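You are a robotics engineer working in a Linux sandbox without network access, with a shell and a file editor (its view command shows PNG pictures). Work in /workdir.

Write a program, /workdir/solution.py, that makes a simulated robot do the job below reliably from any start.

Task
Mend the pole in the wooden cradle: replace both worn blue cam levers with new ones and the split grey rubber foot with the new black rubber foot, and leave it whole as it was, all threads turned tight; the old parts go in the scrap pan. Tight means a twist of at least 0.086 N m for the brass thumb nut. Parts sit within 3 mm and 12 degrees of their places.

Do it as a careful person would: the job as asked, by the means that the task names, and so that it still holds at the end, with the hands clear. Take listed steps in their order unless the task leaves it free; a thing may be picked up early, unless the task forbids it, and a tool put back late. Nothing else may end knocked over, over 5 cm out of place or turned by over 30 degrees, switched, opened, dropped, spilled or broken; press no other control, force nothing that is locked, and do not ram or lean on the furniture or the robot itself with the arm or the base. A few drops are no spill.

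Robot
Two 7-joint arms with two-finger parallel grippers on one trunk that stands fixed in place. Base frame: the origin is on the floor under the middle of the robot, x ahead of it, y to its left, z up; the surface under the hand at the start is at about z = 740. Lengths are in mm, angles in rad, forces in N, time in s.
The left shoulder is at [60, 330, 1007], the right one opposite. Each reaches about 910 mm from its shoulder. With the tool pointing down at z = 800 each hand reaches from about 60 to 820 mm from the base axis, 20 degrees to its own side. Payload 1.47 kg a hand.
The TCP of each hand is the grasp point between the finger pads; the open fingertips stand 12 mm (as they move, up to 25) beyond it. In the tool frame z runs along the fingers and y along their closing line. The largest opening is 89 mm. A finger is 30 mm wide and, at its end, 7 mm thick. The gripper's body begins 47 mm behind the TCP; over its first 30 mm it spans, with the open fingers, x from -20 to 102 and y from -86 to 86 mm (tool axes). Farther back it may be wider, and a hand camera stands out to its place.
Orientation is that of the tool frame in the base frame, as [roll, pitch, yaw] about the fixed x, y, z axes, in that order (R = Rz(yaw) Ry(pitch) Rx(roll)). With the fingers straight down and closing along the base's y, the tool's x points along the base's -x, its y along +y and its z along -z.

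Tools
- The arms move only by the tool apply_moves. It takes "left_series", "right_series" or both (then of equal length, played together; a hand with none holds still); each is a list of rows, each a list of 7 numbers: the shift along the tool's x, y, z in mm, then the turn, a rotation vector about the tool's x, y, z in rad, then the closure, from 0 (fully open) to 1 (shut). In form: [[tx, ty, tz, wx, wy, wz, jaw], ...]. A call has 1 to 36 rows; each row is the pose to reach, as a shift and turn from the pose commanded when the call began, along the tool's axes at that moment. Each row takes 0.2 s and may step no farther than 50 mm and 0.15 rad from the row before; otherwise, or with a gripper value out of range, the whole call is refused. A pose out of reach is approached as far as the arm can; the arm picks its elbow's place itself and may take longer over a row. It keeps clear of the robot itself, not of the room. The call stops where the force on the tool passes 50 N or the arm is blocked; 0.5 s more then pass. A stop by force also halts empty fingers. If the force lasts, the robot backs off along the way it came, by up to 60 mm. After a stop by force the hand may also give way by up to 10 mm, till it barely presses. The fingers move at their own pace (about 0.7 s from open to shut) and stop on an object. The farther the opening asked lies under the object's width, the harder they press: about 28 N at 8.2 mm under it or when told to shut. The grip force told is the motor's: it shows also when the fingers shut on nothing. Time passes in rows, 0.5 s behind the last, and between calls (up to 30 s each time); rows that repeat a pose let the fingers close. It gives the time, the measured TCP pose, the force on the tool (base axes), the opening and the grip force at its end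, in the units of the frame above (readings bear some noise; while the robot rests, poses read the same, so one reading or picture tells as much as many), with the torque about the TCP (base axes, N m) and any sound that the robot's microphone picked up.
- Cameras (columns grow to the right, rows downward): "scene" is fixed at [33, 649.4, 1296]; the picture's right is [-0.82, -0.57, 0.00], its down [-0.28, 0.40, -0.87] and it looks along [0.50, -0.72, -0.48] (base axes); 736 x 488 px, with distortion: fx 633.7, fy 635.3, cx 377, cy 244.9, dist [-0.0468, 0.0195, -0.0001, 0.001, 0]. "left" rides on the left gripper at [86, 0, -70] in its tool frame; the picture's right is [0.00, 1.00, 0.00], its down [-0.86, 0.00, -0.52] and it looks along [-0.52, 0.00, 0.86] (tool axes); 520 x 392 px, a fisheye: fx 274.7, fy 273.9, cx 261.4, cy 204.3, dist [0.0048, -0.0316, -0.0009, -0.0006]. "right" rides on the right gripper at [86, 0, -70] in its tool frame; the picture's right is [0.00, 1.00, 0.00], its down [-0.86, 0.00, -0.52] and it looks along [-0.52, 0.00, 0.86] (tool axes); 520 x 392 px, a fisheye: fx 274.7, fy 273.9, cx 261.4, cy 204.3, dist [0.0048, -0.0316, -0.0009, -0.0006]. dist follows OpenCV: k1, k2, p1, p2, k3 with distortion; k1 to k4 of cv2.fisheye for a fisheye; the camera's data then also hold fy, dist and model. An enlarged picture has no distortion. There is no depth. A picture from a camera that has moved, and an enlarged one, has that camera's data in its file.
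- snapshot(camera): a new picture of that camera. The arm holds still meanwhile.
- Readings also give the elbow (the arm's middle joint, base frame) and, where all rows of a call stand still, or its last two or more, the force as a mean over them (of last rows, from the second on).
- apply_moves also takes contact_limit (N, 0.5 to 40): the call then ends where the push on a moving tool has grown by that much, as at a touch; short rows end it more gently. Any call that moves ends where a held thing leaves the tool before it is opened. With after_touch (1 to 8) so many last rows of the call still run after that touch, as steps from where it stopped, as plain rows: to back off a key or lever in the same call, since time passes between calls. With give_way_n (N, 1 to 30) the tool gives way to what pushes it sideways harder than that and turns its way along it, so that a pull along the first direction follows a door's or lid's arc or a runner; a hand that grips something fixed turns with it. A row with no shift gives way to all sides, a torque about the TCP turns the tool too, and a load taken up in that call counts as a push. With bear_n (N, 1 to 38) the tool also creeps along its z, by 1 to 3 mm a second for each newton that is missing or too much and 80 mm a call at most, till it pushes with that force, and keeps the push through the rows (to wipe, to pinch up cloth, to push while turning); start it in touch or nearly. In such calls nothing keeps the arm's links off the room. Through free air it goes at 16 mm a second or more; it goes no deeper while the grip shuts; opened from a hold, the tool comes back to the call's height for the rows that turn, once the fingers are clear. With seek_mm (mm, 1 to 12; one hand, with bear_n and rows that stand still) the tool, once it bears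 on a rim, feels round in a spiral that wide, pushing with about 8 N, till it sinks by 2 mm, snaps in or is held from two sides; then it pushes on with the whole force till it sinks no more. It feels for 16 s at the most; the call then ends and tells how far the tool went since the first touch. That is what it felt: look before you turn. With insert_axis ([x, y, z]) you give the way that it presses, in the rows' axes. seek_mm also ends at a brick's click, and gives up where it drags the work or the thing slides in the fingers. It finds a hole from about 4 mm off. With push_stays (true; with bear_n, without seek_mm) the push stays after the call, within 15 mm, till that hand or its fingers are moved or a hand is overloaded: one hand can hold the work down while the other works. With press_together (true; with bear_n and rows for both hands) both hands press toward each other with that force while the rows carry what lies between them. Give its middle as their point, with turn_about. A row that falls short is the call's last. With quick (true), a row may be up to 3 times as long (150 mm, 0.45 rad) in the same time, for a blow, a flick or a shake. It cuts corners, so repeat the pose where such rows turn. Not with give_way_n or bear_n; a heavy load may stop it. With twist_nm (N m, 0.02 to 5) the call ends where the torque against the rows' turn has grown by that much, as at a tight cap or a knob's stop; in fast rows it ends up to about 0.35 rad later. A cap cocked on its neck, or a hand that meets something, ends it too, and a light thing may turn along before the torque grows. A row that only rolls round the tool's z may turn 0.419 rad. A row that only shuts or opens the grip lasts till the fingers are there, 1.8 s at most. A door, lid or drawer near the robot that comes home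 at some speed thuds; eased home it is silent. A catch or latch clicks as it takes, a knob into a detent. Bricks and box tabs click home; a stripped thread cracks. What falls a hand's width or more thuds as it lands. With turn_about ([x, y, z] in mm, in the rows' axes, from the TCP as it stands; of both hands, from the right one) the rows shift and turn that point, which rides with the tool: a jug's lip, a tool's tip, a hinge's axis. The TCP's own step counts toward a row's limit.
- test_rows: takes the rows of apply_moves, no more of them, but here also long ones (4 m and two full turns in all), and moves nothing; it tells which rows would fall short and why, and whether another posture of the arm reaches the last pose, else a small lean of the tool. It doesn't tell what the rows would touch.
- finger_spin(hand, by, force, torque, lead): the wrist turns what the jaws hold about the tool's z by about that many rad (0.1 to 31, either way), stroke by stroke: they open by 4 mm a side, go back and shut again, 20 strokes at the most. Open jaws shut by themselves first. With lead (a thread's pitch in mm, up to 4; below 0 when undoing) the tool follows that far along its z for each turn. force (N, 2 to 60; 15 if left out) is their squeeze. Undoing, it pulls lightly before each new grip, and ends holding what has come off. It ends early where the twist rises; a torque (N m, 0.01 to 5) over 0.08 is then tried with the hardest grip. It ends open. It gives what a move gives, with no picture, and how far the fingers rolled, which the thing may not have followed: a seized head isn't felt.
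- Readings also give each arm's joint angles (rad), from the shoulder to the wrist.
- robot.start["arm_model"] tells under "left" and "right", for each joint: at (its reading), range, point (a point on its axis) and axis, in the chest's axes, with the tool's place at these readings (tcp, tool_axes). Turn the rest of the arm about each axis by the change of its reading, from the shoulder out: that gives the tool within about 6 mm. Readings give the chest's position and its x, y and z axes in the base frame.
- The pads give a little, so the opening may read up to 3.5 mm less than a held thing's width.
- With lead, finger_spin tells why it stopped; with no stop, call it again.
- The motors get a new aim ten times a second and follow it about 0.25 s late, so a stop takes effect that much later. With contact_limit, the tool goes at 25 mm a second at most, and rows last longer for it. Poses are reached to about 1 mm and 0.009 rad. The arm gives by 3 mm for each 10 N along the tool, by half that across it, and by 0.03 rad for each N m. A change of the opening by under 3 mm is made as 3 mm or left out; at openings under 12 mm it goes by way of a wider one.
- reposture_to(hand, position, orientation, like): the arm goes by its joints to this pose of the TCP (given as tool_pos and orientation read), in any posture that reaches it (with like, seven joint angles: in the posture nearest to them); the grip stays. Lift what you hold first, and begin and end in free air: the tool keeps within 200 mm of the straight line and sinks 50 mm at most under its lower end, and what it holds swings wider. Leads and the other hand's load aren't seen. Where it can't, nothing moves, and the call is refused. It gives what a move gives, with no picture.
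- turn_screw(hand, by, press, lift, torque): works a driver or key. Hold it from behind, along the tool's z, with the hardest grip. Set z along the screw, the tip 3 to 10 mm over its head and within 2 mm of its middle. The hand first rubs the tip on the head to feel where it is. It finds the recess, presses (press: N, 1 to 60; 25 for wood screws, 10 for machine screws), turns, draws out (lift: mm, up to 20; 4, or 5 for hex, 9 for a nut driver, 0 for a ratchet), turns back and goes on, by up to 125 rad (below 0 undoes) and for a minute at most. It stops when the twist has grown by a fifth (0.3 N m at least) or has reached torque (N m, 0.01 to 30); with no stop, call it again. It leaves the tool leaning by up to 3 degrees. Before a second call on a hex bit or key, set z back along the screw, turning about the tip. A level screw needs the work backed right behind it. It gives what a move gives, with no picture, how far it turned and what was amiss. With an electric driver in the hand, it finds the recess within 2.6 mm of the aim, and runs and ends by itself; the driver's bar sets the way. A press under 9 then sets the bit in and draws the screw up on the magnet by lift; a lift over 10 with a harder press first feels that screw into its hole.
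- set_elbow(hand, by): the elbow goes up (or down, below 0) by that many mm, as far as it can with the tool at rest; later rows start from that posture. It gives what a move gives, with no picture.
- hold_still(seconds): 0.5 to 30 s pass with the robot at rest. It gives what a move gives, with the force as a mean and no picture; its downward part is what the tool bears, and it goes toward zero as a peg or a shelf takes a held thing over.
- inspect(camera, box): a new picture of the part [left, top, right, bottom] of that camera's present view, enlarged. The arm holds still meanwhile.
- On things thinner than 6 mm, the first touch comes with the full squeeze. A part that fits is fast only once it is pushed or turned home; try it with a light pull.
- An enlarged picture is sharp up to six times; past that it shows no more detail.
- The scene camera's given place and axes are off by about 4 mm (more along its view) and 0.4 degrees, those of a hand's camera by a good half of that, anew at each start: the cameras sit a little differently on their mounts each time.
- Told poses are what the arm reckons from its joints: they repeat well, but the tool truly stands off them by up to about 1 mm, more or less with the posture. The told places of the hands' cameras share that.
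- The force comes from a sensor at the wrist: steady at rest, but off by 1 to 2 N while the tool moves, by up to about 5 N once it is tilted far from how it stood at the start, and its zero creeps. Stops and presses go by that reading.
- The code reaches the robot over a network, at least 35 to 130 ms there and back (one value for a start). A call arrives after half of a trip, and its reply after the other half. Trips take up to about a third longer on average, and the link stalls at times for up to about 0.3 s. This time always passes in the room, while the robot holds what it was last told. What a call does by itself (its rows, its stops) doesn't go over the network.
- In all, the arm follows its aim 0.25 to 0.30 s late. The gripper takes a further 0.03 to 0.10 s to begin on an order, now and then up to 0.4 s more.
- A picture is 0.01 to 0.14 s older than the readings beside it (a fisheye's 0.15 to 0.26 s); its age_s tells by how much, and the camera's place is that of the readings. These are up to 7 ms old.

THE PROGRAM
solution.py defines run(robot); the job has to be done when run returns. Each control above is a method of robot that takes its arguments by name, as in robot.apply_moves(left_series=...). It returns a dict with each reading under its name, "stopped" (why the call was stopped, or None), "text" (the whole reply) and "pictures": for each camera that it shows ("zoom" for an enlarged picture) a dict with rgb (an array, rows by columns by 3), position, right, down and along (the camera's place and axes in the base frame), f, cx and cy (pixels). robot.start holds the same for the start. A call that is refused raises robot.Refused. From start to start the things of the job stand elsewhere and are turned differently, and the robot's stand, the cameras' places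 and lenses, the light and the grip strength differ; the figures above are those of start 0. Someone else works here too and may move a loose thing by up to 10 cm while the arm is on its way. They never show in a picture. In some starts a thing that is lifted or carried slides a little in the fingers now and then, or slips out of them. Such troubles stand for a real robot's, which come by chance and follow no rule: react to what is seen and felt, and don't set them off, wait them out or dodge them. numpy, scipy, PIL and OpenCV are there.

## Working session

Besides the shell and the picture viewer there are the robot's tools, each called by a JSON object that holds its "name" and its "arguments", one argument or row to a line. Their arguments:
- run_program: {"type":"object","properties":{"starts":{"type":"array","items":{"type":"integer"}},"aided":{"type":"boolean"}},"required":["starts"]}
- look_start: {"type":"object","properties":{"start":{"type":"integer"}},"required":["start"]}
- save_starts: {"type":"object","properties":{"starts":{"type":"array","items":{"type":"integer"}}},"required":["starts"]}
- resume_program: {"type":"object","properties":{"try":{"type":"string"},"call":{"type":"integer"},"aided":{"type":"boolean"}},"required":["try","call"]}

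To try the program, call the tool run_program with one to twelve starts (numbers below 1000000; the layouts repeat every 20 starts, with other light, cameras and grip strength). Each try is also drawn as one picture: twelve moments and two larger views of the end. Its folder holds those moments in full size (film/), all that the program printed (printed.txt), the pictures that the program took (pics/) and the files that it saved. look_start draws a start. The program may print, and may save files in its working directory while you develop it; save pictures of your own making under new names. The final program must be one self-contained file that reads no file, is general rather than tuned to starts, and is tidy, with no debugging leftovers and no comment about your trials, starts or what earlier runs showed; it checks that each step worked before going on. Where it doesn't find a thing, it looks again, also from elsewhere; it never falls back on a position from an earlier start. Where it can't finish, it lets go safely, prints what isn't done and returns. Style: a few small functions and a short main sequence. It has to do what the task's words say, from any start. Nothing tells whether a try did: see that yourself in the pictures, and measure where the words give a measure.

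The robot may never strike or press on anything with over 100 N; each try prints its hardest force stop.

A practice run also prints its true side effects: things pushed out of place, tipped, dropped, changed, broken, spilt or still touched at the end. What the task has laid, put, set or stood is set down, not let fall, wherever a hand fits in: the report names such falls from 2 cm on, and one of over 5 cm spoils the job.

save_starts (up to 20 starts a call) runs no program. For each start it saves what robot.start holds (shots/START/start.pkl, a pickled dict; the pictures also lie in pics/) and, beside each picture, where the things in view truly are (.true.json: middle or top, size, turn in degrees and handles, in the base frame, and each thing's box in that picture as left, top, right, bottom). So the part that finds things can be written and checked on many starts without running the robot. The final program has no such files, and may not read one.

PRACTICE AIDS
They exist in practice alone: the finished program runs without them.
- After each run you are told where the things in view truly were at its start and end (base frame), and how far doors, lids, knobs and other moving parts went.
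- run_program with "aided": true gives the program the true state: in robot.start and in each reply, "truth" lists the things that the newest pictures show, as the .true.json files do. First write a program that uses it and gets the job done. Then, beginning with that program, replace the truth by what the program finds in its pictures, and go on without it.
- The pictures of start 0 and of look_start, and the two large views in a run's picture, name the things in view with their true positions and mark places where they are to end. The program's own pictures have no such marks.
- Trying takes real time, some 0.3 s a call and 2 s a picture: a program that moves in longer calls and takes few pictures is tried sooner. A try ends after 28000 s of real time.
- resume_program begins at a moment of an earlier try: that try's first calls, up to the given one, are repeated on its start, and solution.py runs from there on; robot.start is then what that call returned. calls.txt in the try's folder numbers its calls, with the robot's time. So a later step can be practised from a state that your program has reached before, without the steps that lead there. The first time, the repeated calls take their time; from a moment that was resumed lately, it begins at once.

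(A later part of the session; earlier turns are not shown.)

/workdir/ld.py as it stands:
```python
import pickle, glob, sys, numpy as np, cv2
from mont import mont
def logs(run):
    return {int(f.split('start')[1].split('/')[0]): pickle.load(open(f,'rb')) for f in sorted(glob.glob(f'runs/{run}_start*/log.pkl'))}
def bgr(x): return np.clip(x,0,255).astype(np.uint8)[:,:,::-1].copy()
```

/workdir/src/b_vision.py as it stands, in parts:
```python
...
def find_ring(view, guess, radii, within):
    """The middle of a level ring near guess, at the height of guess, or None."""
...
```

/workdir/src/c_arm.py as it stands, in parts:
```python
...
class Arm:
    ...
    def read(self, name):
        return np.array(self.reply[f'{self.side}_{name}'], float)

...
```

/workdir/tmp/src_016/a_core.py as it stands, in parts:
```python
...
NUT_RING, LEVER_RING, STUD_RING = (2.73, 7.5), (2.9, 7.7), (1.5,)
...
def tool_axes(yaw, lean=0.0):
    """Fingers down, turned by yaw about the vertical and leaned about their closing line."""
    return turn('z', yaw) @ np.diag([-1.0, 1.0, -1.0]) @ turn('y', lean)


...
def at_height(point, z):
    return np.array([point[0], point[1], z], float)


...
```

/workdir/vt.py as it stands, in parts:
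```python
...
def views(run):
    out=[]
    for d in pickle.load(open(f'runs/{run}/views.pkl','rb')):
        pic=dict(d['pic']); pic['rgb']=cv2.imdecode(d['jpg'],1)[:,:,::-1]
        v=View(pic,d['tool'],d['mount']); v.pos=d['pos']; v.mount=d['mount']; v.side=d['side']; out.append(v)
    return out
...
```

{"name": "run_program", "arguments": {
  "starts": [41,42,43,45,46,48,53,54,55,56,57,58]
}}

```text
start 41: the program ran to its end; ended at 1187 s after 649 calls; force stops 0; side effects: none; picture: runs/017_start41/film.png
truly, at the start (base frame, mm): white cam lever middle [560.0, 428.0, 770.0], turned -90.0 degrees; white cam lever middle [560.0, 328.0, 770.0], turned -90.0 degrees; brass thumb nut middle [636.0, 220.0, 805.0], turned -90.0 degrees; brass thumb nut middle [636.0, 145.0, 805.0], turned -90.0 degrees; black rubber foot middle [558.0, 110.0, 767.0], turned -90.0 degrees; worn blue cam lever middle [638.0, 238.0, 799.0], turned -90.0 degrees; worn blue cam lever middle [638.0, 163.0, 799.0], turned -90.0 degrees; split grey rubber foot middle [658.0, 16.0, 787.0], turned 180.0 degrees; scrap pan middle [611.0, -141.0, 773.0], turned 7.0 degrees
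truly, at the end (base frame, mm): white cam lever middle [641.0, 238.0, 799.0], turned -92.0 degrees; white cam lever middle [641.0, 163.0, 799.0], turned -92.0 degrees; brass thumb nut middle [639.0, 219.0, 805.0], turned 119.0 degrees; brass thumb nut middle [640.0, 144.0, 805.0], turned 46.0 degrees; black rubber foot middle [662.0, 15.0, 787.0], turned -180.0 degrees; worn blue cam lever middle [604.0, -138.0, 768.0], turned 97.0 degrees; worn blue cam lever middle [580.0, -137.0, 768.0], turned 94.0 degrees; split grey rubber foot middle [636.0, -139.0, 769.0], turned 161.0 degrees; scrap pan middle [612.0, -142.0, 773.0], turned 6.0 degrees; teal hire pole middle [653.0, 334.0, 793.0], turned -90.0 degrees; green hiking shorts middle [679.0, -443.0, 773.0], its own corners (two of the hem, then the upper outer ends) [[631.0, -433.0, 741.0], [637.0, -550.0, 741.0], [746.0, -564.0, 745.0], [772.0, -415.0, 743.0]], the middle of its top edge [700.0, -519.0, 741.0], 19% lying open

start 42: the program ran to its end; ended at 1276 s after 704 calls; force stops 0; side effects: none; picture: runs/017_start42/film.png
truly, at the start (base frame, mm): white cam lever middle [510.0, 328.0, 770.0], turned -90.0 degrees; white cam lever middle [510.0, 228.0, 770.0], turned -90.0 degrees; brass thumb nut middle [586.0, 120.0, 805.0], turned -90.0 degrees; brass thumb nut middle [586.0, 45.0, 805.0], turned -90.0 degrees; black rubber foot middle [508.0, 10.0, 767.0], turned -90.0 degrees; worn blue cam lever middle [588.0, 138.0, 799.0], turned -90.0 degrees; worn blue cam lever middle [588.0, 63.0, 799.0], turned -90.0 degrees; split grey rubber foot middle [608.0, -84.0, 787.0], turned 180.0 degrees; scrap pan middle [557.0, -313.0, 771.0], turned -25.0 degrees;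 teal hire pole middle [601.0, 235.0, 793.0], turned -90.0 degrees; pole service board middle [558.0, 140.0, 769.0], turned -90.0 degrees
truly, at the end (base frame, mm): white cam lever middle [588.0, 139.0, 799.0], turned -92.0 degrees; white cam lever middle [588.0, 64.0, 799.0], turned -93.0 degrees; brass thumb nut middle [586.0, 121.0, 805.0], turned 104.0 degrees; brass thumb nut middle [586.0, 46.0, 805.0], turned -98.0 degrees; black rubber foot middle [608.0, -83.0, 787.0], turned -180.0 degrees; worn blue cam lever middle [545.0, -316.0, 765.0], turned 96.0 degrees; worn blue cam lever middle [522.0, -321.0, 764.0], turned 98.0 degrees; split grey rubber foot middle [581.0, -309.0, 767.0], turned -24.0 degrees; scrap pan middle [555.0, -317.0, 770.0], turned -26.0 degrees; teal hire pole middle [601.0, 236.0, 793.0], turned -90.0 degrees; green hiking shorts middle [629.0, -543.0, 773.0], its own corners (two of the hem, then the upper outer ends) [[581.0, -533.0, 741.0], [587.0, -650.0, 741.0], [696.0, -664.0, 745.0], [722.0, -515.0, 743.0]], the middle of its top edge [650.0, -619.0, 741.0], 19% lying open

start 43: the program ran to its end; ended at 1174 s after 658 calls; force stops 0; side effects: none; picture: runs/017_start43/film.png
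truly, at the start (base frame, mm): white cam lever middle [460.0, 228.0, 770.0], turned -90.0 degrees; white cam lever middle [460.0, 128.0, 770.0], turned -90.0 degrees; brass thumb nut middle [536.0, 20.0, 805.0], turned -90.0 degrees; brass thumb nut middle [536.0, -55.0, 805.0], turned -90.0 degrees; black rubber foot middle [458.0, -90.0, 767.0], turned -90.0 degrees; worn blue cam lever middle [538.0, 38.0, 799.0], turned -90.0 degrees; worn blue cam lever middle [538.0, -37.0, 799.0], turned -90.0 degrees; split grey rubber foot middle [558.0, -184.0, 787.0], turned 180.0 degrees; scrap pan middle [469.0, -354.0, 773.0], turned 8.0 degrees; teal hire pole middle [551.0, 135.0, 793.0], turned -90.0 degrees; pole service board middle [508.0, 40.0, 769.0], turned -90.0 degrees
truly, at the end (base frame, mm): white cam lever middle [538.0, 36.0, 799.0], turned -92.0 degrees; white cam lever middle [539.0, -39.0, 799.0], turned -93.0 degrees; brass thumb nut middle [537.0, 19.0, 805.0], turned -20.0 degrees; brass thumb nut middle [536.0, -56.0, 805.0], turned 118.0 degrees; black rubber foot middle [558.0, -186.0, 787.0], turned 0.0 degrees; worn blue cam lever middle [462.0, -350.0, 768.0], turned 96.0 degrees; worn blue cam lever middle [437.0, -350.0, 768.0], turned 96.0 degrees; split grey rubber foot middle [495.0, -357.0, 769.0], turned 18.0 degrees; scrap pan middle [467.0, -354.0, 773.0], turned 7.0 degrees; green hiking shorts middle [579.0, -643.0, 773.0], its own corners (two of the hem, then the upper outer ends) [[531.0, -633.0, 741.0], [537.0, -750.0, 741.0], [646.0, -764.0, 745.0], [672.0, -615.0, 743.0]], the middle of its top edge [600.0, -719.0, 741.0], 19% lying open; teal hire pole middle [551.0, 133.0, 793.0], turned -90.0 degrees

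start 45: the program ran to its end; ended at 1173 s after 658 calls; force stops 0; side effects: none; picture: runs/017_start45/film.png
truly, at the start (base frame, mm): white cam lever middle [460.0, 378.0, 770.0], turned -90.0 degrees; white cam lever middle [460.0, 278.0, 770.0], turned -90.0 degrees; brass thumb nut middle [536.0, 170.0, 805.0], turned -90.0 degrees; brass thumb nut middle [536.0, 95.0, 805.0], turned -90.0 degrees; black rubber foot middle [458.0, 60.0, 767.0], turned -90.0 degrees; worn blue cam lever middle [538.0, 188.0, 799.0], turned -90.0 degrees; worn blue cam lever middle [538.0, 113.0, 799.0], turned -90.0 degrees; split grey rubber foot middle [558.0, -34.0, 787.0], turned 180.0 degrees; scrap pan middle [501.0, -152.0, 773.0], turned 84.0 degrees; teal hire pole middle [550.0, 285.0, 793.0], turned -90.0 degrees; pole service board middle [508.0, 190.0, 769.0], turned -90.0 degrees
truly, at the end (base frame, mm): white cam lever middle [539.0, 190.0, 799.0], turned -92.0 degrees; white cam lever middle [539.0, 115.0, 799.0], turned -92.0 degrees; brass thumb nut middle [537.0, 172.0, 805.0], turned 121.0 degrees; brass thumb nut middle [537.0, 97.0, 805.0], turned 120.0 degrees; black rubber foot middle [558.0, -32.0, 787.0], turned 0.0 degrees; worn blue cam lever middle [492.0, -154.0, 768.0], turned 96.0 degrees; worn blue cam lever middle [468.0, -153.0, 768.0], turned 93.0 degrees; split grey rubber foot middle [522.0, -149.0, 769.0], turned 160.0 degrees; scrap pan middle [499.0, -152.0, 773.0], turned 84.0 degrees; teal hire pole middle [551.0, 287.0, 793.0], turned -90.0 degrees; green hiking shorts middle [579.0, -492.0, 773.0], its own corners (two of the hem, then the upper outer ends) [[531.0, -482.0, 741.0], [537.0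, -599.0, 741.0], [646.0, -614.0, 745.0], [672.0, -465.0, 743.0]], the middle of its top edge [601.0, -569.0, 741.0], 19% lying open; pole service board middle [508.0, 191.0, 769.0], turned -90.0 degrees

start 46: the program ran to its end; ended at 1204 s after 646 calls; force stops 0; side effects: none; picture: runs/017_start46/film.png
truly, at the start (base frame, mm): white cam lever middle [360.0, 328.0, 770.0], turned -90.0 degrees; white cam lever middle [360.0, 228.0, 770.0], turned -90.0 degrees; brass thumb nut middle [436.0, 120.0, 805.0], turned -90.0 degrees; brass thumb nut middle [436.0, 45.0, 805.0], turned -90.0 degrees; black rubber foot middle [358.0, 10.0, 767.0], turned -90.0 degrees; worn blue cam lever middle [438.0, 138.0, 799.0], turned -90.0 degrees; worn blue cam lever middle [438.0, 63.0, 799.0], turned -90.0 degrees; split grey rubber foot middle [458.0, -84.0, 787.0], turned 180.0 degrees; scrap pan middle [289.0, -175.0, 770.0], turned -75.0 degrees; teal hire pole middle [450.0, 235.0, 793.0], turned -90.0 degrees; pole service board middle [408.0, 140.0, 769.0], turned -90.0 degrees; pole leaflet middle [735.0, 200.0, 873.0], turned -101.0 degrees
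truly, at the end (base frame, mm): white cam lever middle [437.0, 140.0, 799.0], turned -90.0 degrees; white cam lever middle [438.0, 65.0, 799.0], turned -91.0 degrees; brass thumb nut middle [436.0, 122.0, 805.0], turned 122.0 degrees; brass thumb nut middle [436.0, 47.0, 805.0], turned 44.0 degrees; black rubber foot middle [458.0, -83.0, 787.0], turned -180.0 degrees; worn blue cam lever middle [256.0, -172.0, 758.0], turned 86.0 degrees; worn blue cam lever middle [245.0, -174.0, 755.0], turned 98.0 degrees; split grey rubber foot middle [273.0, -161.0, 763.0], turned -21.0 degrees; scrap pan middle [289.0, -175.0, 770.0], turned -75.0 degrees; teal hire pole middle [450.0, 236.0, 793.0], turned -90.0 degrees; green hiking shorts middle [479.0, -542.0, 773.0], its own corners (two of the hem, then the upper outer ends) [[431.0, -532.0, 741.0], [437.0, -649.0, 741.0], [546.0, -664.0, 745.0], [572.0, -515.0, 743.0]], the middle of its top edge [501.0, -619.0, 741.0], 19% lying open; pole service board middle [407.0, 141.0, 769.0], turned -90.0 degrees

start 48: the program ran to its end; ended at 901 s after 486 calls; force stops 0; side effects: none; picture: runs/017_start48/film.png
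truly, at the start (base frame, mm): white cam lever middle [510.0, 378.0, 770.0], turned -90.0 degrees; white cam lever middle [510.0, 278.0, 770.0], turned -90.0 degrees; brass thumb nut middle [586.0, 170.0, 805.0], turned -90.0 degrees; brass thumb nut middle [586.0, 95.0, 805.0], turned -90.0 degrees; black rubber foot middle [508.0, 60.0, 767.0], turned -90.0 degrees; worn blue cam lever middle [588.0, 188.0, 799.0], turned -90.0 degrees; worn blue cam lever middle [588.0, 113.0, 799.0], turned -90.0 degrees; split grey rubber foot middle [608.0, -34.0, 787.0], turned 180.0 degrees; scrap pan middle [486.0, -157.0, 773.0], turned -41.0 degrees; pole service board middle [558.0, 190.0, 769.0], turned -90.0 degrees; teal hire pole middle [601.0, 285.0, 793.0], turned -90.0 degrees
truly, at the end (base frame, mm): white cam lever middle [587.0, 190.0, 797.0], turned -87.0 degrees; white cam lever middle [588.0, 114.0, 799.0], turned -92.0 degrees; brass thumb nut middle [514.0, 195.0, 761.0], turned 122.0 degrees; brass thumb nut middle [586.0, 96.0, 805.0], turned 116.0 degrees; black rubber foot middle [508.0, 60.0, 767.0], turned -90.0 degrees; worn blue cam lever middle [474.0, -161.0, 768.0], turned 97.0 degrees; worn blue cam lever middle [450.0, -160.0, 768.0], turned 96.0 degrees; split grey rubber foot middle [607.0, -33.0, 787.0], turned 178.0 degrees; scrap pan middle [482.0, -159.0, 773.0], turned -42.0 degrees; pole service board middle [558.0, 190.0, 769.0], turned -90.0 degrees; teal hire pole middle [600.0, 286.0, 793.0], turned -90.0 degrees; pole leaflet middle [925.0, 294.0, 873.0], turned -101.0 degrees; green hiking shorts middle [629.0, -493.0, 773.0], its own corners (two of the hem, then the upper outer ends) [[581.0, -483.0, 741.0], [587.0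, -600.0, 741.0], [696.0, -614.0, 745.0], [722.0, -465.0, 743.0]], the middle of its top edge [650.0, -569.0, 741.0], 19% lying open
FAILED Trouble('a nut is tight but not down on its lever') ['screw_on'] 897.7

start 53: the program ran to its end; ended at 1185 s after 665 calls; force stops 0; side effects: none; picture: runs/017_start53/film.png
truly, at the start (base frame, mm): white cam lever middle [410.0, 328.0, 770.0], turned -90.0 degrees; white cam lever middle [410.0, 228.0, 770.0], turned -90.0 degrees; brass thumb nut middle [486.0, 120.0, 805.0], turned -90.0 degrees; brass thumb nut middle [486.0, 45.0, 805.0], turned -90.0 degrees; black rubber foot middle [408.0, 10.0, 767.0], turned -90.0 degrees; worn blue cam lever middle [488.0, 138.0, 799.0], turned -90.0 degrees; worn blue cam lever middle [488.0, 63.0, 799.0], turned -90.0 degrees; split grey rubber foot middle [508.0, -84.0, 787.0], turned 180.0 degrees; scrap pan middle [401.0, -251.0, 773.0], turned -14.0 degrees; teal hire pole middle [500.0, 235.0, 793.0], turned -90.0 degrees; pole service board middle [458.0, 140.0, 769.0], turned -90.0 degrees
truly, at the end (base frame, mm): white cam lever middle [488.0, 140.0, 799.0], turned -92.0 degrees; white cam lever middle [489.0, 65.0, 799.0], turned -93.0 degrees; brass thumb nut middle [487.0, 122.0, 805.0], turned -167.0 degrees; brass thumb nut middle [487.0, 47.0, 805.0], turned 117.0 degrees; black rubber foot middle [508.0, -82.0, 787.0], turned 0.0 degrees; worn blue cam lever middle [389.0, -252.0, 768.0], turned 97.0 degrees; worn blue cam lever middle [367.0, -250.0, 768.0], turned 96.0 degrees; split grey rubber foot middle [425.0, -251.0, 769.0], turned 19.0 degrees; scrap pan middle [398.0, -251.0, 773.0], turned -14.0 degrees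; teal hire pole middle [501.0, 237.0, 793.0], turned -90.0 degrees; green hiking shorts middle [529.0, -542.0, 773.0], its own corners (two of the hem, then the upper outer ends) [[481.0, -532.0, 741.0], [487.0, -649.0, 741.0], [596.0, -664.0, 745.0], [622.0, -515.0, 743.0]], the middle of its top edge [551.0, -619.0, 741.0], 19% lying open; pole service board middle [458.0, 141.0, 769.0], turned -90.0 degrees

start 54: the program ran to its end; ended at 1168 s after 663 calls; force stops 0; side effects: none; picture: runs/017_start54/film.png
truly, at the start (base frame, mm): white cam lever middle [510.0, 228.0, 770.0], turned -90.0 degrees; white cam lever middle [510.0, 128.0, 770.0], turned -90.0 degrees; brass thumb nut middle [586.0, 20.0, 805.0], turned -90.0 degrees; brass thumb nut middle [586.0, -55.0, 805.0], turned -90.0 degrees; black rubber foot middle [508.0, -90.0, 767.0], turned -90.0 degrees; worn blue cam lever middle [588.0, 38.0, 799.0], turned -90.0 degrees; worn blue cam lever middle [588.0, -37.0, 799.0], turned -90.0 degrees; split grey rubber foot middle [608.0, -184.0, 787.0], turned 180.0 degrees; scrap pan middle [456.0, -387.0, 773.0], turned 18.0 degrees; teal hire pole middle [601.0, 135.0, 793.0], turned -90.0 degrees; pole service board middle [558.0, 40.0, 769.0], turned -90.0 degrees
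truly, at the end (base frame, mm): white cam lever middle [587.0, 39.0, 799.0], turned -92.0 degrees; white cam lever middle [587.0, -36.0, 799.0], turned -93.0 degrees; brass thumb nut middle [585.0, 21.0, 805.0], turned 120.0 degrees; brass thumb nut middle [585.0, -54.0, 805.0], turned 115.0 degrees; black rubber foot middle [607.0, -183.0, 787.0], turned -180.0 degrees; worn blue cam lever middle [443.0, -386.0, 768.0], turned 98.0 degrees; worn blue cam lever middle [419.0, -384.0, 768.0], turned 99.0 degrees; split grey rubber foot middle [485.0, -382.0, 769.0], turned 163.0 degrees; scrap pan middle [454.0, -388.0, 773.0], turned 15.0 degrees; green hiking shorts middle [629.0, -643.0, 773.0], its own corners (two of the hem, then the upper outer ends) [[581.0, -633.0, 741.0], [587.0, -750.0, 741.0], [696.0, -764.0, 745.0], [722.0, -615.0, 743.0]], the middle of its top edge [650.0, -719.0, 741.0], 19% lying open

start 55: the program ran to its end; ended at 1208 s after 652 calls; force stops 0; side effects: none; picture: runs/017_start55/film.png
truly, at the start (base frame, mm): white cam lever middle [460.0, 228.0, 770.0], turned -90.0 degrees; white cam lever middle [460.0, 128.0, 770.0], turned -90.0 degrees; brass thumb nut middle [536.0, 20.0, 805.0], turned -90.0 degrees; brass thumb nut middle [536.0, -55.0, 805.0], turned -90.0 degrees; black rubber foot middle [458.0, -90.0, 767.0], turned -90.0 degrees; worn blue cam lever middle [538.0, 38.0, 799.0], turned -90.0 degrees; worn blue cam lever middle [538.0, -37.0, 799.0], turned -90.0 degrees; split grey rubber foot middle [558.0, -184.0, 787.0], turned 180.0 degrees; scrap pan middle [444.0, -304.0, 773.0], turned -21.0 degrees; teal hire pole middle [550.0, 135.0, 793.0], turned -90.0 degrees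; pole service board middle [508.0, 40.0, 769.0], turned -90.0 degrees
truly, at the end (base frame, mm): white cam lever middle [538.0, 39.0, 799.0], turned -92.0 degrees; white cam lever middle [538.0, -35.0, 799.0], turned -93.0 degrees; brass thumb nut middle [536.0, 22.0, 805.0], turned 117.0 degrees; brass thumb nut middle [536.0, -53.0, 805.0], turned 116.0 degrees; black rubber foot middle [557.0, -183.0, 787.0], turned 180.0 degrees; worn blue cam lever middle [434.0, -306.0, 768.0], turned 97.0 degrees; worn blue cam lever middle [411.0, -306.0, 768.0], turned 94.0 degrees; split grey rubber foot middle [469.0, -305.0, 769.0], turned 18.0 degrees; scrap pan middle [442.0, -305.0, 773.0], turned -22.0 degrees; green hiking shorts middle [579.0, -642.0, 773.0], its own corners (two of the hem, then the upper outer ends) [[532.0, -632.0, 741.0], [537.0, -749.0, 741.0], [646.0, -764.0, 745.0], [672.0, -615.0, 743.0]], the middle of its top edge [601.0, -719.0, 741.0], 19% lying open; teal hire pole middle [551.0, 136.0, 793.0], turned -90.0 degrees

start 56: the program ran to its end; ended at 1156 s after 652 calls; force stops 0; side effects: none; picture: runs/017_start56/film.png
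truly, at the start (base frame, mm): white cam lever middle [410.0, 228.0, 770.0], turned -90.0 degrees; white cam lever middle [410.0, 128.0, 770.0], turned -90.0 degrees; brass thumb nut middle [486.0, 20.0, 805.0], turned -90.0 degrees; brass thumb nut middle [486.0, -55.0, 805.0], turned -90.0 degrees; black rubber foot middle [408.0, -90.0, 767.0], turned -90.0 degrees; worn blue cam lever middle [488.0, 38.0, 799.0], turned -90.0 degrees; worn blue cam lever middle [488.0, -37.0, 799.0], turned -90.0 degrees; split grey rubber foot middle [508.0, -184.0, 787.0], turned 180.0 degrees; scrap pan middle [363.0, -379.0, 773.0], turned -56.0 degrees; teal hire pole middle [501.0, 135.0, 793.0], turned -90.0 degrees; pole service board middle [458.0, 40.0, 769.0], turned -90.0 degrees; green hiking shorts middle [529.0, -643.0, 773.0], its own corners (two of the hem, then the upper outer ends) [[481.0, -633.0, 741.0], [487.0, -750.0, 741.0], [596.0, -764.0, 745.0], [622.0, -615.0, 743.0]], the middle of its top edge [550.0, -719.0, 741.0], 19% lying open
truly, at the end (base frame, mm): white cam lever middle [489.0, 38.0, 799.0], turned -92.0 degrees; white cam lever middle [489.0, -37.0, 799.0], turned -92.0 degrees; brass thumb nut middle [487.0, 20.0, 805.0], turned 121.0 degrees; brass thumb nut middle [487.0, -55.0, 805.0], turned 120.0 degrees; black rubber foot middle [509.0, -184.0, 787.0], turned 0.0 degrees; worn blue cam lever middle [353.0, -376.0, 768.0], turned 97.0 degrees; worn blue cam lever middle [329.0, -374.0, 768.0], turned 95.0 degrees; split grey rubber foot middle [384.0, -377.0, 769.0], turned 161.0 degrees; scrap pan middle [361.0, -380.0, 773.0], turned -57.0 degrees; green hiking shorts middle [529.0, -643.0, 773.0], its own corners (two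 of the hem, then the upper outer ends) [[481.0, -633.0, 741.0], [487.0, -750.0, 741.0], [596.0, -764.0, 745.0], [622.0, -615.0, 743.0]], the middle of its top edge [550.0, -719.0, 741.0], 19% lying open; teal hire pole middle [502.0, 135.0, 793.0], turned -90.0 degrees

start 57: the program ran to its end; ended at 1240 s after 684 calls; force stops 0; side effects: none; picture: runs/017_start57/film.png
truly, at the start (base frame, mm): white cam lever middle [460.0, 378.0, 770.0], turned -90.0 degrees; white cam lever middle [460.0, 278.0, 770.0], turned -90.0 degrees; brass thumb nut middle [536.0, 170.0, 805.0], turned -90.0 degrees; brass thumb nut middle [536.0, 95.0, 805.0], turned -90.0 degrees; black rubber foot middle [458.0, 60.0, 767.0], turned -90.0 degrees; worn blue cam lever middle [538.0, 188.0, 799.0], turned -90.0 degrees; worn blue cam lever middle [538.0, 113.0, 799.0], turned -90.0 degrees; split grey rubber foot middle [558.0, -34.0, 787.0], turned 180.0 degrees; scrap pan middle [459.0, -247.0, 773.0], turned -161.0 degrees; teal hire pole middle [551.0, 285.0, 793.0], turned -90.0 degrees; pole service board middle [508.0, 190.0, 769.0], turned -90.0 degrees; pole leaflet middle [812.0, 150.0, 873.0], turned -97.0 degrees
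truly, at the end (base frame, mm): white cam lever middle [538.0, 189.0, 799.0], turned -92.0 degrees; white cam lever middle [538.0, 114.0, 799.0], turned -92.0 degrees; brass thumb nut middle [537.0, 171.0, 805.0], turned 119.0 degrees; brass thumb nut middle [537.0, 96.0, 805.0], turned -26.0 degrees; black rubber foot middle [558.0, -33.0, 787.0], turned 180.0 degrees; worn blue cam lever middle [450.0, -243.0, 768.0], turned 96.0 degrees; worn blue cam lever middle [425.0, -244.0, 768.0], turned 96.0 degrees; split grey rubber foot middle [479.0, -244.0, 769.0], turned 161.0 degrees; scrap pan middle [456.0, -248.0, 773.0], turned -161.0 degrees; teal hire pole middle [551.0, 286.0, 793.0], turned -90.0 degrees; green hiking shorts middle [579.0, -493.0, 773.0], its own corners (two of the hem, then the upper outer ends) [[531.0, -483.0, 741.0], [537.0, -600.0, 741.0], [646.0, -614.0, 745.0], [672.0, -465.0, 743.0]], the middle of its top edge [600.0, -569.0, 741.0], 19% lying open; pole service board middle [508.0, 190.0, 769.0], turned -90.0 degrees

start 58: the program ran to its end; ended at 1191 s after 641 calls; force stops 0; side effects: none; picture: runs/017_start58/film.png
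truly, at the start (base frame, mm): white cam lever middle [410.0, 278.0, 770.0], turned -90.0 degrees; white cam lever middle [410.0, 178.0, 770.0], turned -90.0 degrees; brass thumb nut middle [486.0, 70.0, 805.0], turned -90.0 degrees; brass thumb nut middle [486.0, -5.0, 805.0], turned -90.0 degrees; black rubber foot middle [408.0, -40.0, 767.0], turned -90.0 degrees; worn blue cam lever middle [488.0, 88.0, 799.0], turned -90.0 degrees; worn blue cam lever middle [488.0, 13.0, 799.0], turned -90.0 degrees; split grey rubber foot middle [508.0, -134.0, 787.0], turned 180.0 degrees; scrap pan middle [453.0, -298.0, 773.0], turned 87.0 degrees; teal hire pole middle [500.0, 185.0, 793.0], turned -90.0 degrees; pole service board middle [458.0, 90.0, 769.0], turned -90.0 degrees; pole leaflet middle [793.0, 164.0, 873.0], turned -84.0 degrees
truly, at the end (base frame, mm): white cam lever middle [489.0, 87.0, 799.0], turned -92.0 degrees; white cam lever middle [490.0, 12.0, 799.0], turned -93.0 degrees; brass thumb nut middle [487.0, 69.0, 805.0], turned -97.0 degrees; brass thumb nut middle [487.0, -6.0, 805.0], turned -28.0 degrees; black rubber foot middle [509.0, -135.0, 787.0], turned -179.0 degrees; worn blue cam lever middle [445.0, -299.0, 768.0], turned 96.0 degrees; worn blue cam lever middle [422.0, -299.0, 768.0], turned 96.0 degrees; split grey rubber foot middle [473.0, -296.0, 769.0], turned 161.0 degrees; scrap pan middle [451.0, -299.0, 773.0], turned 86.0 degrees; green hiking shorts middle [529.0, -592.0, 773.0], its own corners (two of the hem, then the upper outer ends) [[482.0, -582.0, 741.0], [487.0, -699.0, 741.0], [596.0, -714.0, 745.0], [622.0, -565.0, 743.0]], the middle of its top edge [551.0, -669.0, 741.0], 19% lying open; teal hire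 pole middle [501.0, 184.0, 793.0], turned -90.0 degrees
```

```bash
cd /workdir; for d in runs/017_start*; do echo "== $d"; grep -E "EVENT|FAILED|wide " $d/log.txt | grep -vE " (pop|snap) None" | cut -c1-170; done; grep -E " (measured|tighten|over stud|in hand|on stud) " runs/017_start48/log.txt | cut -c1-150 | tail -22
```

```text
== runs/017_start41
== runs/017_start42
 776.1 v52 EVENT not over stud -1.74
 951.5 v63 EVENT missed nut [0.0 0.1 -0.0] [0.0]
 959.0 v65 wide nut 0.93 [549.0 209.9 759.9]
 993.4 v69 EVENT not over stud -1.07
== runs/017_start43
 733.1 v50 EVENT not over stud -0.65
 907.0 v62 EVENT not over stud -0.75
== runs/017_start45
 898.4 v61 EVENT not over stud -0.37
== runs/017_start46
 194.8 v16 EVENT nut holds
== runs/017_start48
 762.1 v58 EVENT not over stud -1.81
 897.7 v65 FAILED Trouble('a nut is tight but not down on its lever') ['screw_on']
== runs/017_start53
 322.2 v22 EVENT nut holds
 341.0 v24 EVENT nut holds
== runs/017_start54
 733.8 v52 EVENT not over stud -0.57
 908.5 v64 EVENT not over stud -0.85
== runs/017_start55
 927.2 v61 EVENT not over stud -0.82
== runs/017_start56
 890.5 v61 EVENT not over stud -0.67
== runs/017_start57
 214.4 v18 EVENT left [495.9 116.7 864.9] None stopped in row 11 (left hand): the held thing left the tool; the commanded pose is now the measured one False
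 214.4 v18 EVENT SLIPPED nut [495.9 116.7 864.9]
 775.1 v55 EVENT not over stud -1.35
 955.6 v67 EVENT not over stud -0.79
1171.5 v78 EVENT missed new foot [0.3 -0.3 0.1] [0.0]
1178.0 v80 wide new foot 0.89 [447.1 -20.4 765.8]
== runs/017_start58
 922.2 v63 EVENT not over stud -1.46
 445.0 v35 measured [512.9 -28.0 762.8] [-73.3 -121.8 -47.0]
 509.3 v39 on stud 0.91 [1.0 2.8 0.0] -0.07
 560.8 v42 measured [512.2 -28.6 762.4] [-73.9 -122.3 -47.4]
 613.1 v47 measured [507.6 261.0 769.6] [-78.1 165.5 -40.2]
 630.1 v48 in hand [36.3 4.3 26.7] [38.1 4.9 26.7]
 661.1 v48 over stud [38.1 4.9 26.7] miss [-0.5 -0.7 -15.5] depth 15.48 [0.4 -1.3 4.9]
 664.8 v49 on stud 0.71 [0.7 2.1 0.0] -0.07
 675.5 v52 measured [507.4 361.2 769.8] [-78.3 265.7 -40.0]
 692.1 v53 in hand [36.8 4.6 26.3] [36.9 4.9 26.3]
 723.3 v53 over stud [36.9 4.9 26.3] miss [-0.3 -0.3 -16.0] depth 15.95 [-0.4 -0.6 3.7]
 727.0 v54 on stud 0.79 [0.4 2.1 0.0] -0.07
 735.9 v57 measured [513.8 131.4 766.9] [-71.9 35.9 -42.9]
 754.7 v58 in hand [0.1 -0.2 17.6] [0.3 0.0 17.6]
 762.1 v58 over stud [0.3 0.0 17.6] miss [0.7 -0.4 1.8] depth -1.81 [0.5 -0.6 4.7]
 762.1 v58 EVENT not over stud -1.81
 766.9 v59 in hand [0.3 0.0 19.4] [-2.1 0.0 19.4]
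 783.1 v59 over stud [-2.1 0.0 19.4] miss [0.3 -0.3 -3.9] depth 3.90 [-1.2 0.7 5.1]
 788.6 v61 measured [586.0 97.0 815.8] [0.3 1.5 6.0]
 885.0 v63 measured [585.8 97.0 811.0] [0.1 1.6 1.2]
 888.4   ~l [586.0 97.2 828.9] e [0.2 0.2 0.6] y 0.50 F [0.8 -1.5 1.1] op 15.5 23 stopped in row 2 (left hand): the torque grew by the amount asked; t
 892.6 v63 tighten True 0.21 [0.0 0.7 0.9 1.3 2.0]
 897.7 v65 measured [586.0 97.1 810.9] [0.4 1.6 1.1]
```

```bash
cd /workdir && for d in runs/017_start*; do echo "== ${d#*_}: depth $(grep -E ' over stud' $d/log.txt | sed -E 's/.*depth ([-0-9.]+).*/\1/' | tr '\n' ' ') | onstud $(grep ' on stud' $d/log.txt | awk '{printf "%s/%s ", $5, $NF}') | final nut z $(grep -A12 'tighten True' $d/log.txt | grep measured | awk '{printf "%s ", $NF}') | $(grep ' foot seen' $d/log.txt | cut -d' ' -f4- )"; done; grep -h "tighten True" runs/017_start*/log.txt | cut -c12-120; grep -h " board " runs/017_start*/log.txt | cut -c8- | tr '\n' ';'
```

```text
== start41: depth 17.13 17.15 3.40 3.18  | onstud 0.94/-0.07 0.90/-0.07 0.84/-0.07 0.84/-0.07 0.65/-0.16 0.71/-0.16  | final nut z -0.2] -0.1]  | seen 0.80 [663.5 15.3 786.2] [659.6 15.6 786.2]
== start42: depth 16.87 16.47 -1.74  776.1 v52 EVENT not over stud -1.74 4.30 -1.07  993.4 v69 EVENT not over stud -1.07 3.80  | onstud 0.94/-0.07 0.91/-0.10 0.87/-0.07 0.92/-0.07 0.67/-0.16 0.69/-0.16  | final nut z one 0.6] 0.7]  | seen 0.81 [606.2 -81.9 785.9] [608.3 -83.1 785.9]
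== start43: depth 16.81 16.80 -0.65  733.1 v50 EVENT not over stud -0.65 3.50 -0.75  907.0 v62 EVENT not over stud -0.75 3.90  | onstud 0.94/-0.07 0.91/-0.07 0.70/-0.10 0.79/-0.07 0.62/-0.19 0.70/-0.16  | final nut z -0.5] 0.1]  | seen 0.79 [558.1 -185.7 786.7] [556.6 -184.2 786.7]
== start45: depth 17.23 17.10 3.27 -0.37  898.4 v61 EVENT not over stud -0.37 4.00  | onstud 0.92/-0.04 0.91/-0.07 0.65/-0.07 0.73/-0.07 0.60/-0.16 0.66/-0.16  | final nut z 0.1] 0.3]  | seen 0.75 [556.6 -32.4 786.2] [556.9 -34.5 786.2]
== start46: depth 17.49 16.87 3.39 3.31  | onstud 0.94/-0.07 0.91/-0.10 0.82/-0.07 0.88/-0.04 0.69/-0.13 0.68/-0.10  | final nut z 0.0] 0.0]  | seen 0.78 [457.4 -82.4 786.1] [455.9 -83.9 786.1]
== start48: depth 15.48 15.95 -1.81  762.1 v58 EVENT not over stud -1.81 3.90  | onstud 0.94/-0.07 0.91/-0.07 0.71/-0.07 0.79/-0.07  | final nut z 1.1]  | 
== start53: depth 17.60 17.18 3.64 3.17  | onstud 0.94/-0.07 0.91/-0.07 0.90/-0.07 0.91/-0.07 0.69/-0.16 0.73/-0.16  | final nut z -0.4] -0.4]  | seen 0.76 [507.4 -83.3 786.5] [508.6 -85.4 786.5]
== start54: depth 17.27 17.07 -0.57  733.8 v52 EVENT not over stud -0.57 3.50 -0.85  908.5 v64 EVENT not over stud -0.85 3.80  | onstud 0.93/-0.10 0.91/-0.10 0.69/-0.07 0.78/-0.07 0.62/-0.19 0.66/-0.16  | final nut z -0.1] -0.2]  | seen 0.78 [606.7 -183.5 786.1] [607.9 -185.3 786.1]
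== start55: depth 17.55 17.03 2.80 -0.82  927.2 v61 EVENT not over stud -0.82 3.70  | onstud 0.93/-0.04 0.90/-0.07 0.73/-0.07 0.80/-0.04 0.61/-0.16 0.69/-0.13  | final nut z 0.1] 0.3]  | seen 0.78 [556.5 -183.2 785.9] [558.0 -184.1 785.9]
== start56: depth 17.30 17.04 3.52 -0.67  890.5 v61 EVENT not over stud -0.67 3.60  | onstud 0.94/-0.07 0.92/-0.07 0.82/-0.07 0.85/-0.10 0.68/-0.16 0.75/-0.16  | final nut z 0.1] 0.4]  | seen 0.81 [509.0 -183.0 786.2] [509.6 -183.0 786.2]
== start57: depth 16.40 16.91 -1.35  775.1 v55 EVENT not over stud -1.35 4.20 -0.79  955.6 v67 EVENT not over stud -0.79 3.70  | onstud 0.95/-0.07 0.90/-0.07 0.72/-0.07 0.79/-0.07 0.63/-0.16 0.67/-0.16  | final nut z 0.2] 0.0]  | seen 0.79 [557.8 -31.7 786.3] [557.5 -32.9 786.3]
== start58: depth 17.10 17.26 2.94 -1.46  922.2 v63 EVENT not over stud -1.46 4.40  | onstud 0.94/-0.07 0.92/-0.07 0.74/-0.07 0.79/-0.07 0.57/-0.16 0.67/-0.16  | final nut z -0.0] 0.2]  | seen 0.79 [510.2 -134.6 786.2] [509.3 -133.4 786.2]
tighten True 0.82 [0.0 1.1 1.1 1.4 1.5]
tighten True 0.80 [0.0 1.0 1.1 1.1 1.5 1.7]
tighten True 0.60 [0.0 1.1 1.3 1.2 1.3 1.2 1.2 1.4 0.9 0.8 0.5 0.5]
tighten True 0.19 [0.0 1.2 1.6 1.5]
tighten True 0.41 [0.0 0.6 0.9 1.1 1.2 1.3 1.3]
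tighten True 0.79 [0.0 0.8 0.8 0.9 1.1 1.3 1.3]
tighten True 0.67 [0.0 0.7 0.8 1.1 1.4 1.4]
tighten True 0.77 [0.0 0.8 0.9 1.4 1.2 1.3 1.4]
tighten True 0.74 [0.0 0.4 0.3 0.4 0.6 0.6 0.8 0.9 1.5 1.2 1.3 1.3]
tighten True 0.84 [0.0 0.8 1.4 1.3]
tighten True 0.70 [0.0 0.8 1.0 1.2 1.4 1.3]
tighten True 0.21 [0.0 0.7 0.9 1.3 2.0]
tighten True 0.88 [0.0 1.5 1.3]
tighten True 0.74 [0.0 0.9 0.9 1.2 1.3 1.3]
tighten True 0.85 [0.0 0.7 0.8 0.8 0.7 1.1 1.3 1.4]
tighten True 0.76 [0.0 0.7 0.9 1.1 0.8 1.3 1.3]
tighten True 0.83 [0.0 0.8 1.3 1.2 1.2 1.8 1.3]
tighten True 0.82 [0.0 0.9 0.7 1.0 1.1 1.2 1.4 1.4]
tighten True 0.76 [0.0 0.8 0.7 0.8 1.0 0.9 1.4 1.3]
tighten True 0.76 [0.0 0.8 1.1 1.2 1.2 1.5 1.7]
tighten True 0.80 [0.0 1.4 1.2 1.3 1.4]
tighten True 0.76 [0.0 1.2 1.3 1.6]
tighten True 0.83 [0.0 0.8 1.4 1.3]
tighten True 0.77 [0.0 0.7 0.8 1.0 1.0 1.2 1.9 1.5]
v5 board 754.20 750.35;v5 board 753.90 748.40;v5 board 754.70 755.67;v5 board 754.20 753.81;v5 board 754.10 753.96;v5 board 753.80 756.96;v5 board 754.50 752.57;v5 board 754.10 756.85;v5 board 753.90 754.57;v5 board 754.20 750.93;v5 board 754.30 756.63;v5 board 754.20 755.54;
```

```bash
cd /workdir && cat > tmp/a.py <<'E'
exec(open('vt.py').read())
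import re,glob
log=lambda *a:None
def arr(s): return np.array(s.split(),float)
for d in sorted(glob.glob('runs/017_start*')):
    L=open(d+'/log.txt').read().split('\n'); V=views(d[5:])
    first=[arr(re.findall(r'\[(.*?)\]',l)[1])[2] for l in L if ' measured ' in l][0]
    lastm=None; pend=[]
    for i,l in enumerate(L):
        if ' measured ' in l and '~' not in l and 'EVENT' not in l:
            m=[arr(x) for x in re.findall(r'\[(.*?)\]',l)]
            for v,h0,h1,miss,dep,zb in pend:
                tip=find_ring(V[v],at_height(m[0],m[0][2]-m[1][2]-4),STUD_RING,4)
                T=tool_axes(2.8)
                print(d[-2:],'first',first,'pickz',zb,'held',h0[0],h1[0],'y',round(h1[1]-h0[1],1),'stud-nut',(T.T@(tip-m[0]))[:2],'miss',(T.T@miss)[:2],'depth',dep,'top',m[1][2])
            pend=[]; lastm=m
        if ' in hand ' in l: h=[arr(x) for x in re.findall(r'\[(.*?)\]',l)]
        if ' over stud [' in l and h[0][0]<10:
            pend.append((int(re.search(r'v(\d+)',l)[1]),*h,arr(re.findall(r'\[(.*?)\]',l)[1]),float(re.search(r'depth (\S+)',l)[1]),round(lastm[1][2]+44,1)))
E
python3 tmp/a.py; awk '$1>=205 && $1<=232' runs/017_start57/log.txt | cut -c1-150
```

```text
41 first 0.1 pickz 0.2 held -0.3 -0.1 y 0.0 stud-nut [-0.42 -0.3 ] miss [0.13 0.06] depth 3.4 top 4.7
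41 first 0.1 pickz 0.3 held -0.0 0.0 y 0.6 stud-nut [-0.75 -0.4 ] miss [0.52 0.56] depth 3.18 top 4.6
42 first -0.2 pickz 0.8 held -0.4 -0.0 y -0.9 stud-nut [-1.6  -0.49] miss [0.76 0.05] depth -1.74 top 5.4
42 first -0.2 pickz 0.8 held -0.0 -1.9 y 0.2 stud-nut [-1.79 -0.25] miss [0.19 0.25] depth 4.3 top 5.4
42 first -0.2 pickz 0.8 held 0.0 0.7 y -0.8 stud-nut [-1.85  0.05] miss [ 1.01 -0.15] depth -1.07 top 5.1
42 first -0.2 pickz 0.8 held 0.7 -0.6 y 0.0 stud-nut [-1.77  0.15] miss [ 0.63 -0.01] depth 3.8 top 5.1
43 first -0.0 pickz 0.5 held -0.4 -0.4 y 0.4 stud-nut [-1.52  0.19] miss [0.76 0.05] depth -0.65 top 5.0
43 first -0.0 pickz 0.5 held -0.4 -0.7 y -0.6 stud-nut [-1.33 -0.24] miss [0.67 0.08] depth 3.5 top 5.0
43 first -0.0 pickz 0.0 held 0.2 0.5 y 0.2 stud-nut [-1.25  0.54] miss [0.73 0.27] depth -0.75 top 4.9
43 first -0.0 pickz 0.0 held 0.5 -0.3 y -0.1 stud-nut [-1.3   0.33] miss [ 0.72 -0.36] depth 3.9 top 4.9
45 first -0.1 pickz 0.4 held 0.1 0.4 y -1.0 stud-nut [-1.33 -0.05] miss [1.18 0.32] depth 3.27 top 4.7
45 first -0.1 pickz 0.2 held 0.1 -0.5 y -0.5 stud-nut [-1.37 -0.16] miss [0.03 0.09] depth -0.37 top 4.9
45 first -0.1 pickz 0.2 held -0.5 -1.1 y -0.3 stud-nut [-1.46 -0.35] miss [0.35 0.09] depth 4.0 top 4.9
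46 first -0.1 pickz 0.2 held -0.0 -0.1 y -0.8 stud-nut [-0.85 -0.41] miss [0.48 0.15] depth 3.39 top 4.8
46 first -0.1 pickz 0.1 held -0.1 -0.1 y 0.1 stud-nut [-1.43 -0.06] miss [0.83 0.24] depth 3.31 top 4.8
48 first 1.3 pickz 1.1 held 0.1 0.3 y 0.2 stud-nut [-1.84 -0.32] miss [0.79 0.14] depth -1.81 top 6.0
48 first 1.3 pickz 1.1 held 0.3 -2.1 y 0.0 stud-nut [-2.57 -0.16] miss [0.38 0.18] depth 3.9 top 6.0
53 first 0.1 pickz 0.0 held -0.3 -0.3 y -0.2 stud-nut [-0.63 -0.  ] miss [0.38 0.18] depth 3.64 top 4.4
53 first 0.1 pickz 0.4 held 0.6 0.5 y 0.3 stud-nut [-1.41 -0.11] miss [0.64 0.3 ] depth 3.17 top 4.5
54 first 0.2 pickz 0.4 held -0.2 -0.2 y -0.1 stud-nut [-1.69  0.15] miss [0.57 0.12] depth -0.57 top 5.0
54 first 0.2 pickz 0.4 held -0.2 -0.6 y -0.1 stud-nut [-1.73  0.21] miss [ 0.72 -0.36] depth 3.5 top 5.0
54 first 0.2 pickz 0.5 held 0.8 0.9 y 0.0 stud-nut [-1.46  0.29] miss [ 0.34 -0.23] depth -0.85 top 4.9
54 first 0.2 pickz 0.5 held 0.9 0.1 y 0.1 stud-nut [-1.64  0.32] miss [ 0.25 -0.19] depth 3.8 top 4.9
55 first -0.0 pickz 0.3 held 0.4 0.6 y -0.6 stud-nut [-1.52 -0.17] miss [0.92 0.2 ] depth 2.8 top 4.7
55 first -0.0 pickz 0.5 held 0.0 0.3 y -0.3 stud-nut [-1.12  0.09] miss [0.54 0.02] depth -0.82 top 4.7
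55 first -0.0 pickz 0.5 held 0.3 -0.4 y -0.1 stud-nut [-1.18 -0.03] miss [ 0.95 -0.02] depth 3.7 top 4.7
56 first -0.1 pickz 0.2 held -0.2 -0.5 y 0.3 stud-nut [-0.56  0.02] miss [0.29 0.22] depth 3.52 top 5.1
56 first -0.1 pickz 0.6 held 0.3 0.2 y 0.3 stud-nut [-0.67  0.7 ] miss [0.79 0.14] depth -0.67 top 4.9
56 first -0.1 pickz 0.6 held 0.2 -0.5 y 0.1 stud-nut [-1.18  0.69] miss [ 0.25 -0.19] depth 3.6 top 4.9
 205.4   ~l [537.2 94.2 834.4] e [-0.2 0.0 -0.5] y 0.30 F [0.4 -0.6 0.3] op 15.8 2  
 206.5   ~l [537.6 94.1 835.4] e [0.2 -0.1 -0.3] y 0.30 F [0.1 -0.4 0.0] op 15.8 2  
 207.5   ~l [537.4 94.4 836.4] e [-0.0 0.2 -0.1] y 0.30 F [0.0 -0.4 0.1] op 15.8 2  
 208.5   ~l [537.2 94.2 837.2] e [-0.2 0.0 -0.1] y 0.30 F [0.1 -0.5 0.2] op 15.8 2  
 209.6   ~l [537.2 94.2 837.2] e [-0.2 0.0 -0.9] y 0.30 F [-0.1 -0.2 0.1] op 15.8 2  
 210.6   ~l [537.3 94.2 838.3] e [-0.1 0.0 -0.6] y 0.30 F [-0.1 -0.2 -0.1] op 15.8 2  
 211.6   ~l [537.8 94.6 864.7] e [0.4 0.4 -0.6] y 0.30 F [-0.3 -0.6 0.1] op 15.8 2  
 214.4   ~l [495.9 116.7 864.9] e [28.4 -13.9 -0.4] y 2.80 F [0.1 -0.4 0.0] op 0.0 20 stopped in row 11 (left hand): the held thing left the tool; the
 214.4 v18 EVENT left [495.9 116.7 864.9] None stopped in row 11 (left hand): the held thing left the tool; the commanded pose is now the measured one
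 214.4 v18 EVENT SLIPPED nut [495.9 116.7 864.9]
 215.9   ~l [495.9 155.3 865.4] e [-0.2 -0.1 0.1] y 1.57 F [0.1 -0.6 0.3] op 0.0 4  
 215.9 v19 close nut 0.88 [503.3 111.8 760.3] 1.63
 217.4   ~l [503.5 111.7 865.2] e [0.2 -0.1 -0.1] y 1.57 F [-0.2 -0.8 0.5] op 0.0 4  
 219.2   ~l [503.4 111.8 865.4] e [0.1 0.0 0.1] y 2.80 F [0.0 -0.8 0.0] op 0.0 6  
 219.2 v20 ring 2.73 score 0.98 share 1.00 off [-0.5 -0.5 0.0]
 221.7   ~l [503.3 111.9 865.1] e [-0.0 0.1 -0.2] y 0.30 F [0.1 -0.6 0.2] op 0.0 9  
 221.7 v21 ring 2.73 score 0.98 share 1.00 off [0.1 -0.2 0.0]
 221.7 v21 measured [503.1 111.4 766.9] [-33.8 16.2 -43.4]
 221.7 v21 take nut [503.1 111.4 760.9] [503.1 111.4 784.4] 2.80
 226.5   ~l [503.0 111.4 866.0] e [-0.1 0.0 0.7] y 2.80 F [0.1 -0.6 0.5] op 25.9 20  
 230.5   ~l [503.1 111.1 795.8] e [0.0 -0.3 -0.6] y 2.80 F [-0.1 -0.5 0.5] op 25.9 17  Traceback (most recent call last):
  File "/workdir/tmp/a.py", line 7, in <module>
    first=[arr(re.findall(r'\[(.*?)\]',l)[1])[2] for l in L if ' measured ' in l][0]
               ~~~~~~~~~~~~~~~~~~~~~~~~~~^^^
IndexError: list index out of range
```

```bash
cd /workdir && awk '$1>=296 && $1<=362' runs/017_start53/log.txt | grep -vE " ring | 12  $" | cut -c1-110 | awk '!/op 2[56]/ || /measured/' | head -40; echo; grep -E " (measured|on stud|foot|strain) " runs/017_start41/log.txt | cut -c1-110 | awk '!/strain/ || NR%4==0'
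```

```text
 305.2 v20 measured [485.1 122.1 815.3] [-0.6 76.4 4.8]
 318.9 v22 measured [485.4 122.5 815.5] [-0.3 76.8 5.0]
 321.2   ~l [485.2 121.9 832.8] e [-0.2 -0.6 -0.0] y 0.30 F [0.8 -1.7 1.3] op 15.2 2  
 322.2   ~l [485.2 121.9 832.8] e [-0.2 -0.6 -0.8] y 0.30 F [1.2 -2.8 -0.3] op 15.2 2  
 322.2 v22 EVENT nut holds
 323.0   ~l [485.2 121.9 832.8] e [-0.2 -0.6 -0.0] y 0.30 F [1.5 -2.8 -0.2] op 15.2 1  
 337.8 v24 measured [485.2 122.5 815.3] [-0.5 76.8 4.8]
 340.0   ~l [485.4 121.9 832.7] e [0.2 -0.6 0.1] y 0.30 F [0.1 -1.0 1.1] op 15.2 2  
 341.0   ~l [485.3 122.0 832.8] e [0.1 -0.5 -0.6] y 0.30 F [1.1 -2.3 -0.5] op 15.2 2  
 341.0 v24 EVENT nut holds
 341.8   ~l [485.3 122.0 832.8] e [0.1 -0.5 0.2] y 0.30 F [1.1 -2.5 -0.5] op 15.2 1  
 356.6 v26 measured [485.3 122.6 815.3] [-0.4 76.9 4.8]
 359.1   ~l [485.4 122.0 832.1] e [0.1 -0.6 -0.5] y 0.30 F [1.3 -2.2 -0.6] op 15.2 2  
 360.1   ~l [485.3 121.9 833.0] e [0.0 -0.7 -0.4] y 0.30 F [1.2 -2.4 -0.4] op 15.2 2  
 361.0   ~l [485.3 121.9 833.1] e [0.0 -0.7 -1.1] y 0.30 F [1.1 -2.3 -0.4] op 15.2 2  
 362.0   ~l [485.2 122.1 833.6] e [-0.1 -0.5 -1.4] y 0.30 F [1.0 -2.0 -0.6] op 15.2 2  

  70.2 v12 measured [636.9 144.6 810.3] [0.1 0.1 0.1]
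 168.8 v14 measured [637.7 143.7 814.7] [0.8 -0.8 4.5]
 182.8 v16 measured [637.6 142.8 815.0] [0.7 -1.7 4.8]
 196.8 v18 measured [637.6 142.7 814.8] [0.8 -1.8 4.6]
 227.2 v20 measured [637.2 218.2 810.3] [0.2 73.7 0.1]
 326.3 v22 measured [637.3 217.6 814.9] [0.3 73.1 4.7]
 340.4 v24 measured [637.5 217.6 814.9] [0.5 73.1 4.7]
 387.7 v26 on stud 0.94 [1.0 -0.3 0.0] -0.07
 438.1 v29 measured [566.2 23.9 763.1] [-71.4 -120.9 -47.1]
 501.7 v33 on stud 0.90 [0.4 -1.1 0.0] -0.07
 552.0 v36 measured [566.0 24.6 763.2] [-71.6 -120.1 -47.0]
 604.4 v41 measured [558.5 309.4 769.2] [-78.7 164.7 -41.0]
 654.4 v43 on stud 0.84 [1.0 -1.4 0.0] -0.07
 664.9 v46 measured [558.3 409.3 769.3] [-79.1 264.6 -40.9]
 715.9 v48 on stud 0.84 [0.4 -0.7 0.0] -0.07
 724.6 v51 measured [567.6 178.6 766.4] [-69.3 33.9 -43.8]
 762.2 v54 measured [636.9 143.2 814.9] [0.0 -1.3 4.7]
 834.5 v56 measured [637.6 143.1 811.2] [0.8 -1.5 1.0]
 868.2   ~l [637.9 143.3 829.0] e [0.3 0.2 0.5] y 0.50 F [-0.6 0.0 -0.4] op 15.2 23 stopped in row 8 (left han
 877.5 v58 measured [637.6 143.4 810.0] [0.7 -1.1 -0.2]
 881.6 v59 on stud 0.65 [-0.7 -0.7 0.0] -0.16
 890.4 v62 measured [567.3 242.4 766.5] [-69.8 97.7 -43.7]
 928.1 v65 measured [636.7 218.4 814.8] [-0.3 73.8 4.6]
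 999.6 v67 measured [637.4 218.1 811.1] [0.4 73.6 0.9]
1033.3   ~l [637.6 217.9 828.7] e [0.2 -0.2 0.3] y 0.50 F [-0.3 0.2 -0.2] op 15.2 23 stopped in row 7 (left ha
1043.4 v69 measured [637.0 218.0 810.1] [-0.0 73.5 -0.1]
1047.5 v70 on stud 0.71 [-1.0 -0.7 0.0] -0.16
1069.6 v70 strain 3.90 0.30  0.00 [-0.4 0.1 0.2] [22.8]
1077.3 v70 strain 1.31 15.50 pop -1.90 [-0.3 0.5 0.0] [22.8]
1081.3 v70 strain 1.51 27.40 pop -1.90 [-0.3 0.5 0.0] [22.8]
1111.2 v73 close new foot 0.94 [559.8 109.8 765.7] 1.57
1111.2 v73 take new foot [559.8 109.8 765.7] [559.8 104.8 784.2] 4.71
1148.1 v74 strain 5.51 5.40  0.00 [-0.3 -0.2 0.0] [22.8]
1155.8 v74 strain 20.32 7.30  7.40 [-0.6 2.5 -0.2] [22.8]
1170.6 v74 foot [1.7 1.5 0.0] snap
1178.9 v75 foot seen 0.80 [663.5 15.3 786.2] [659.6 15.6 786.2]
```

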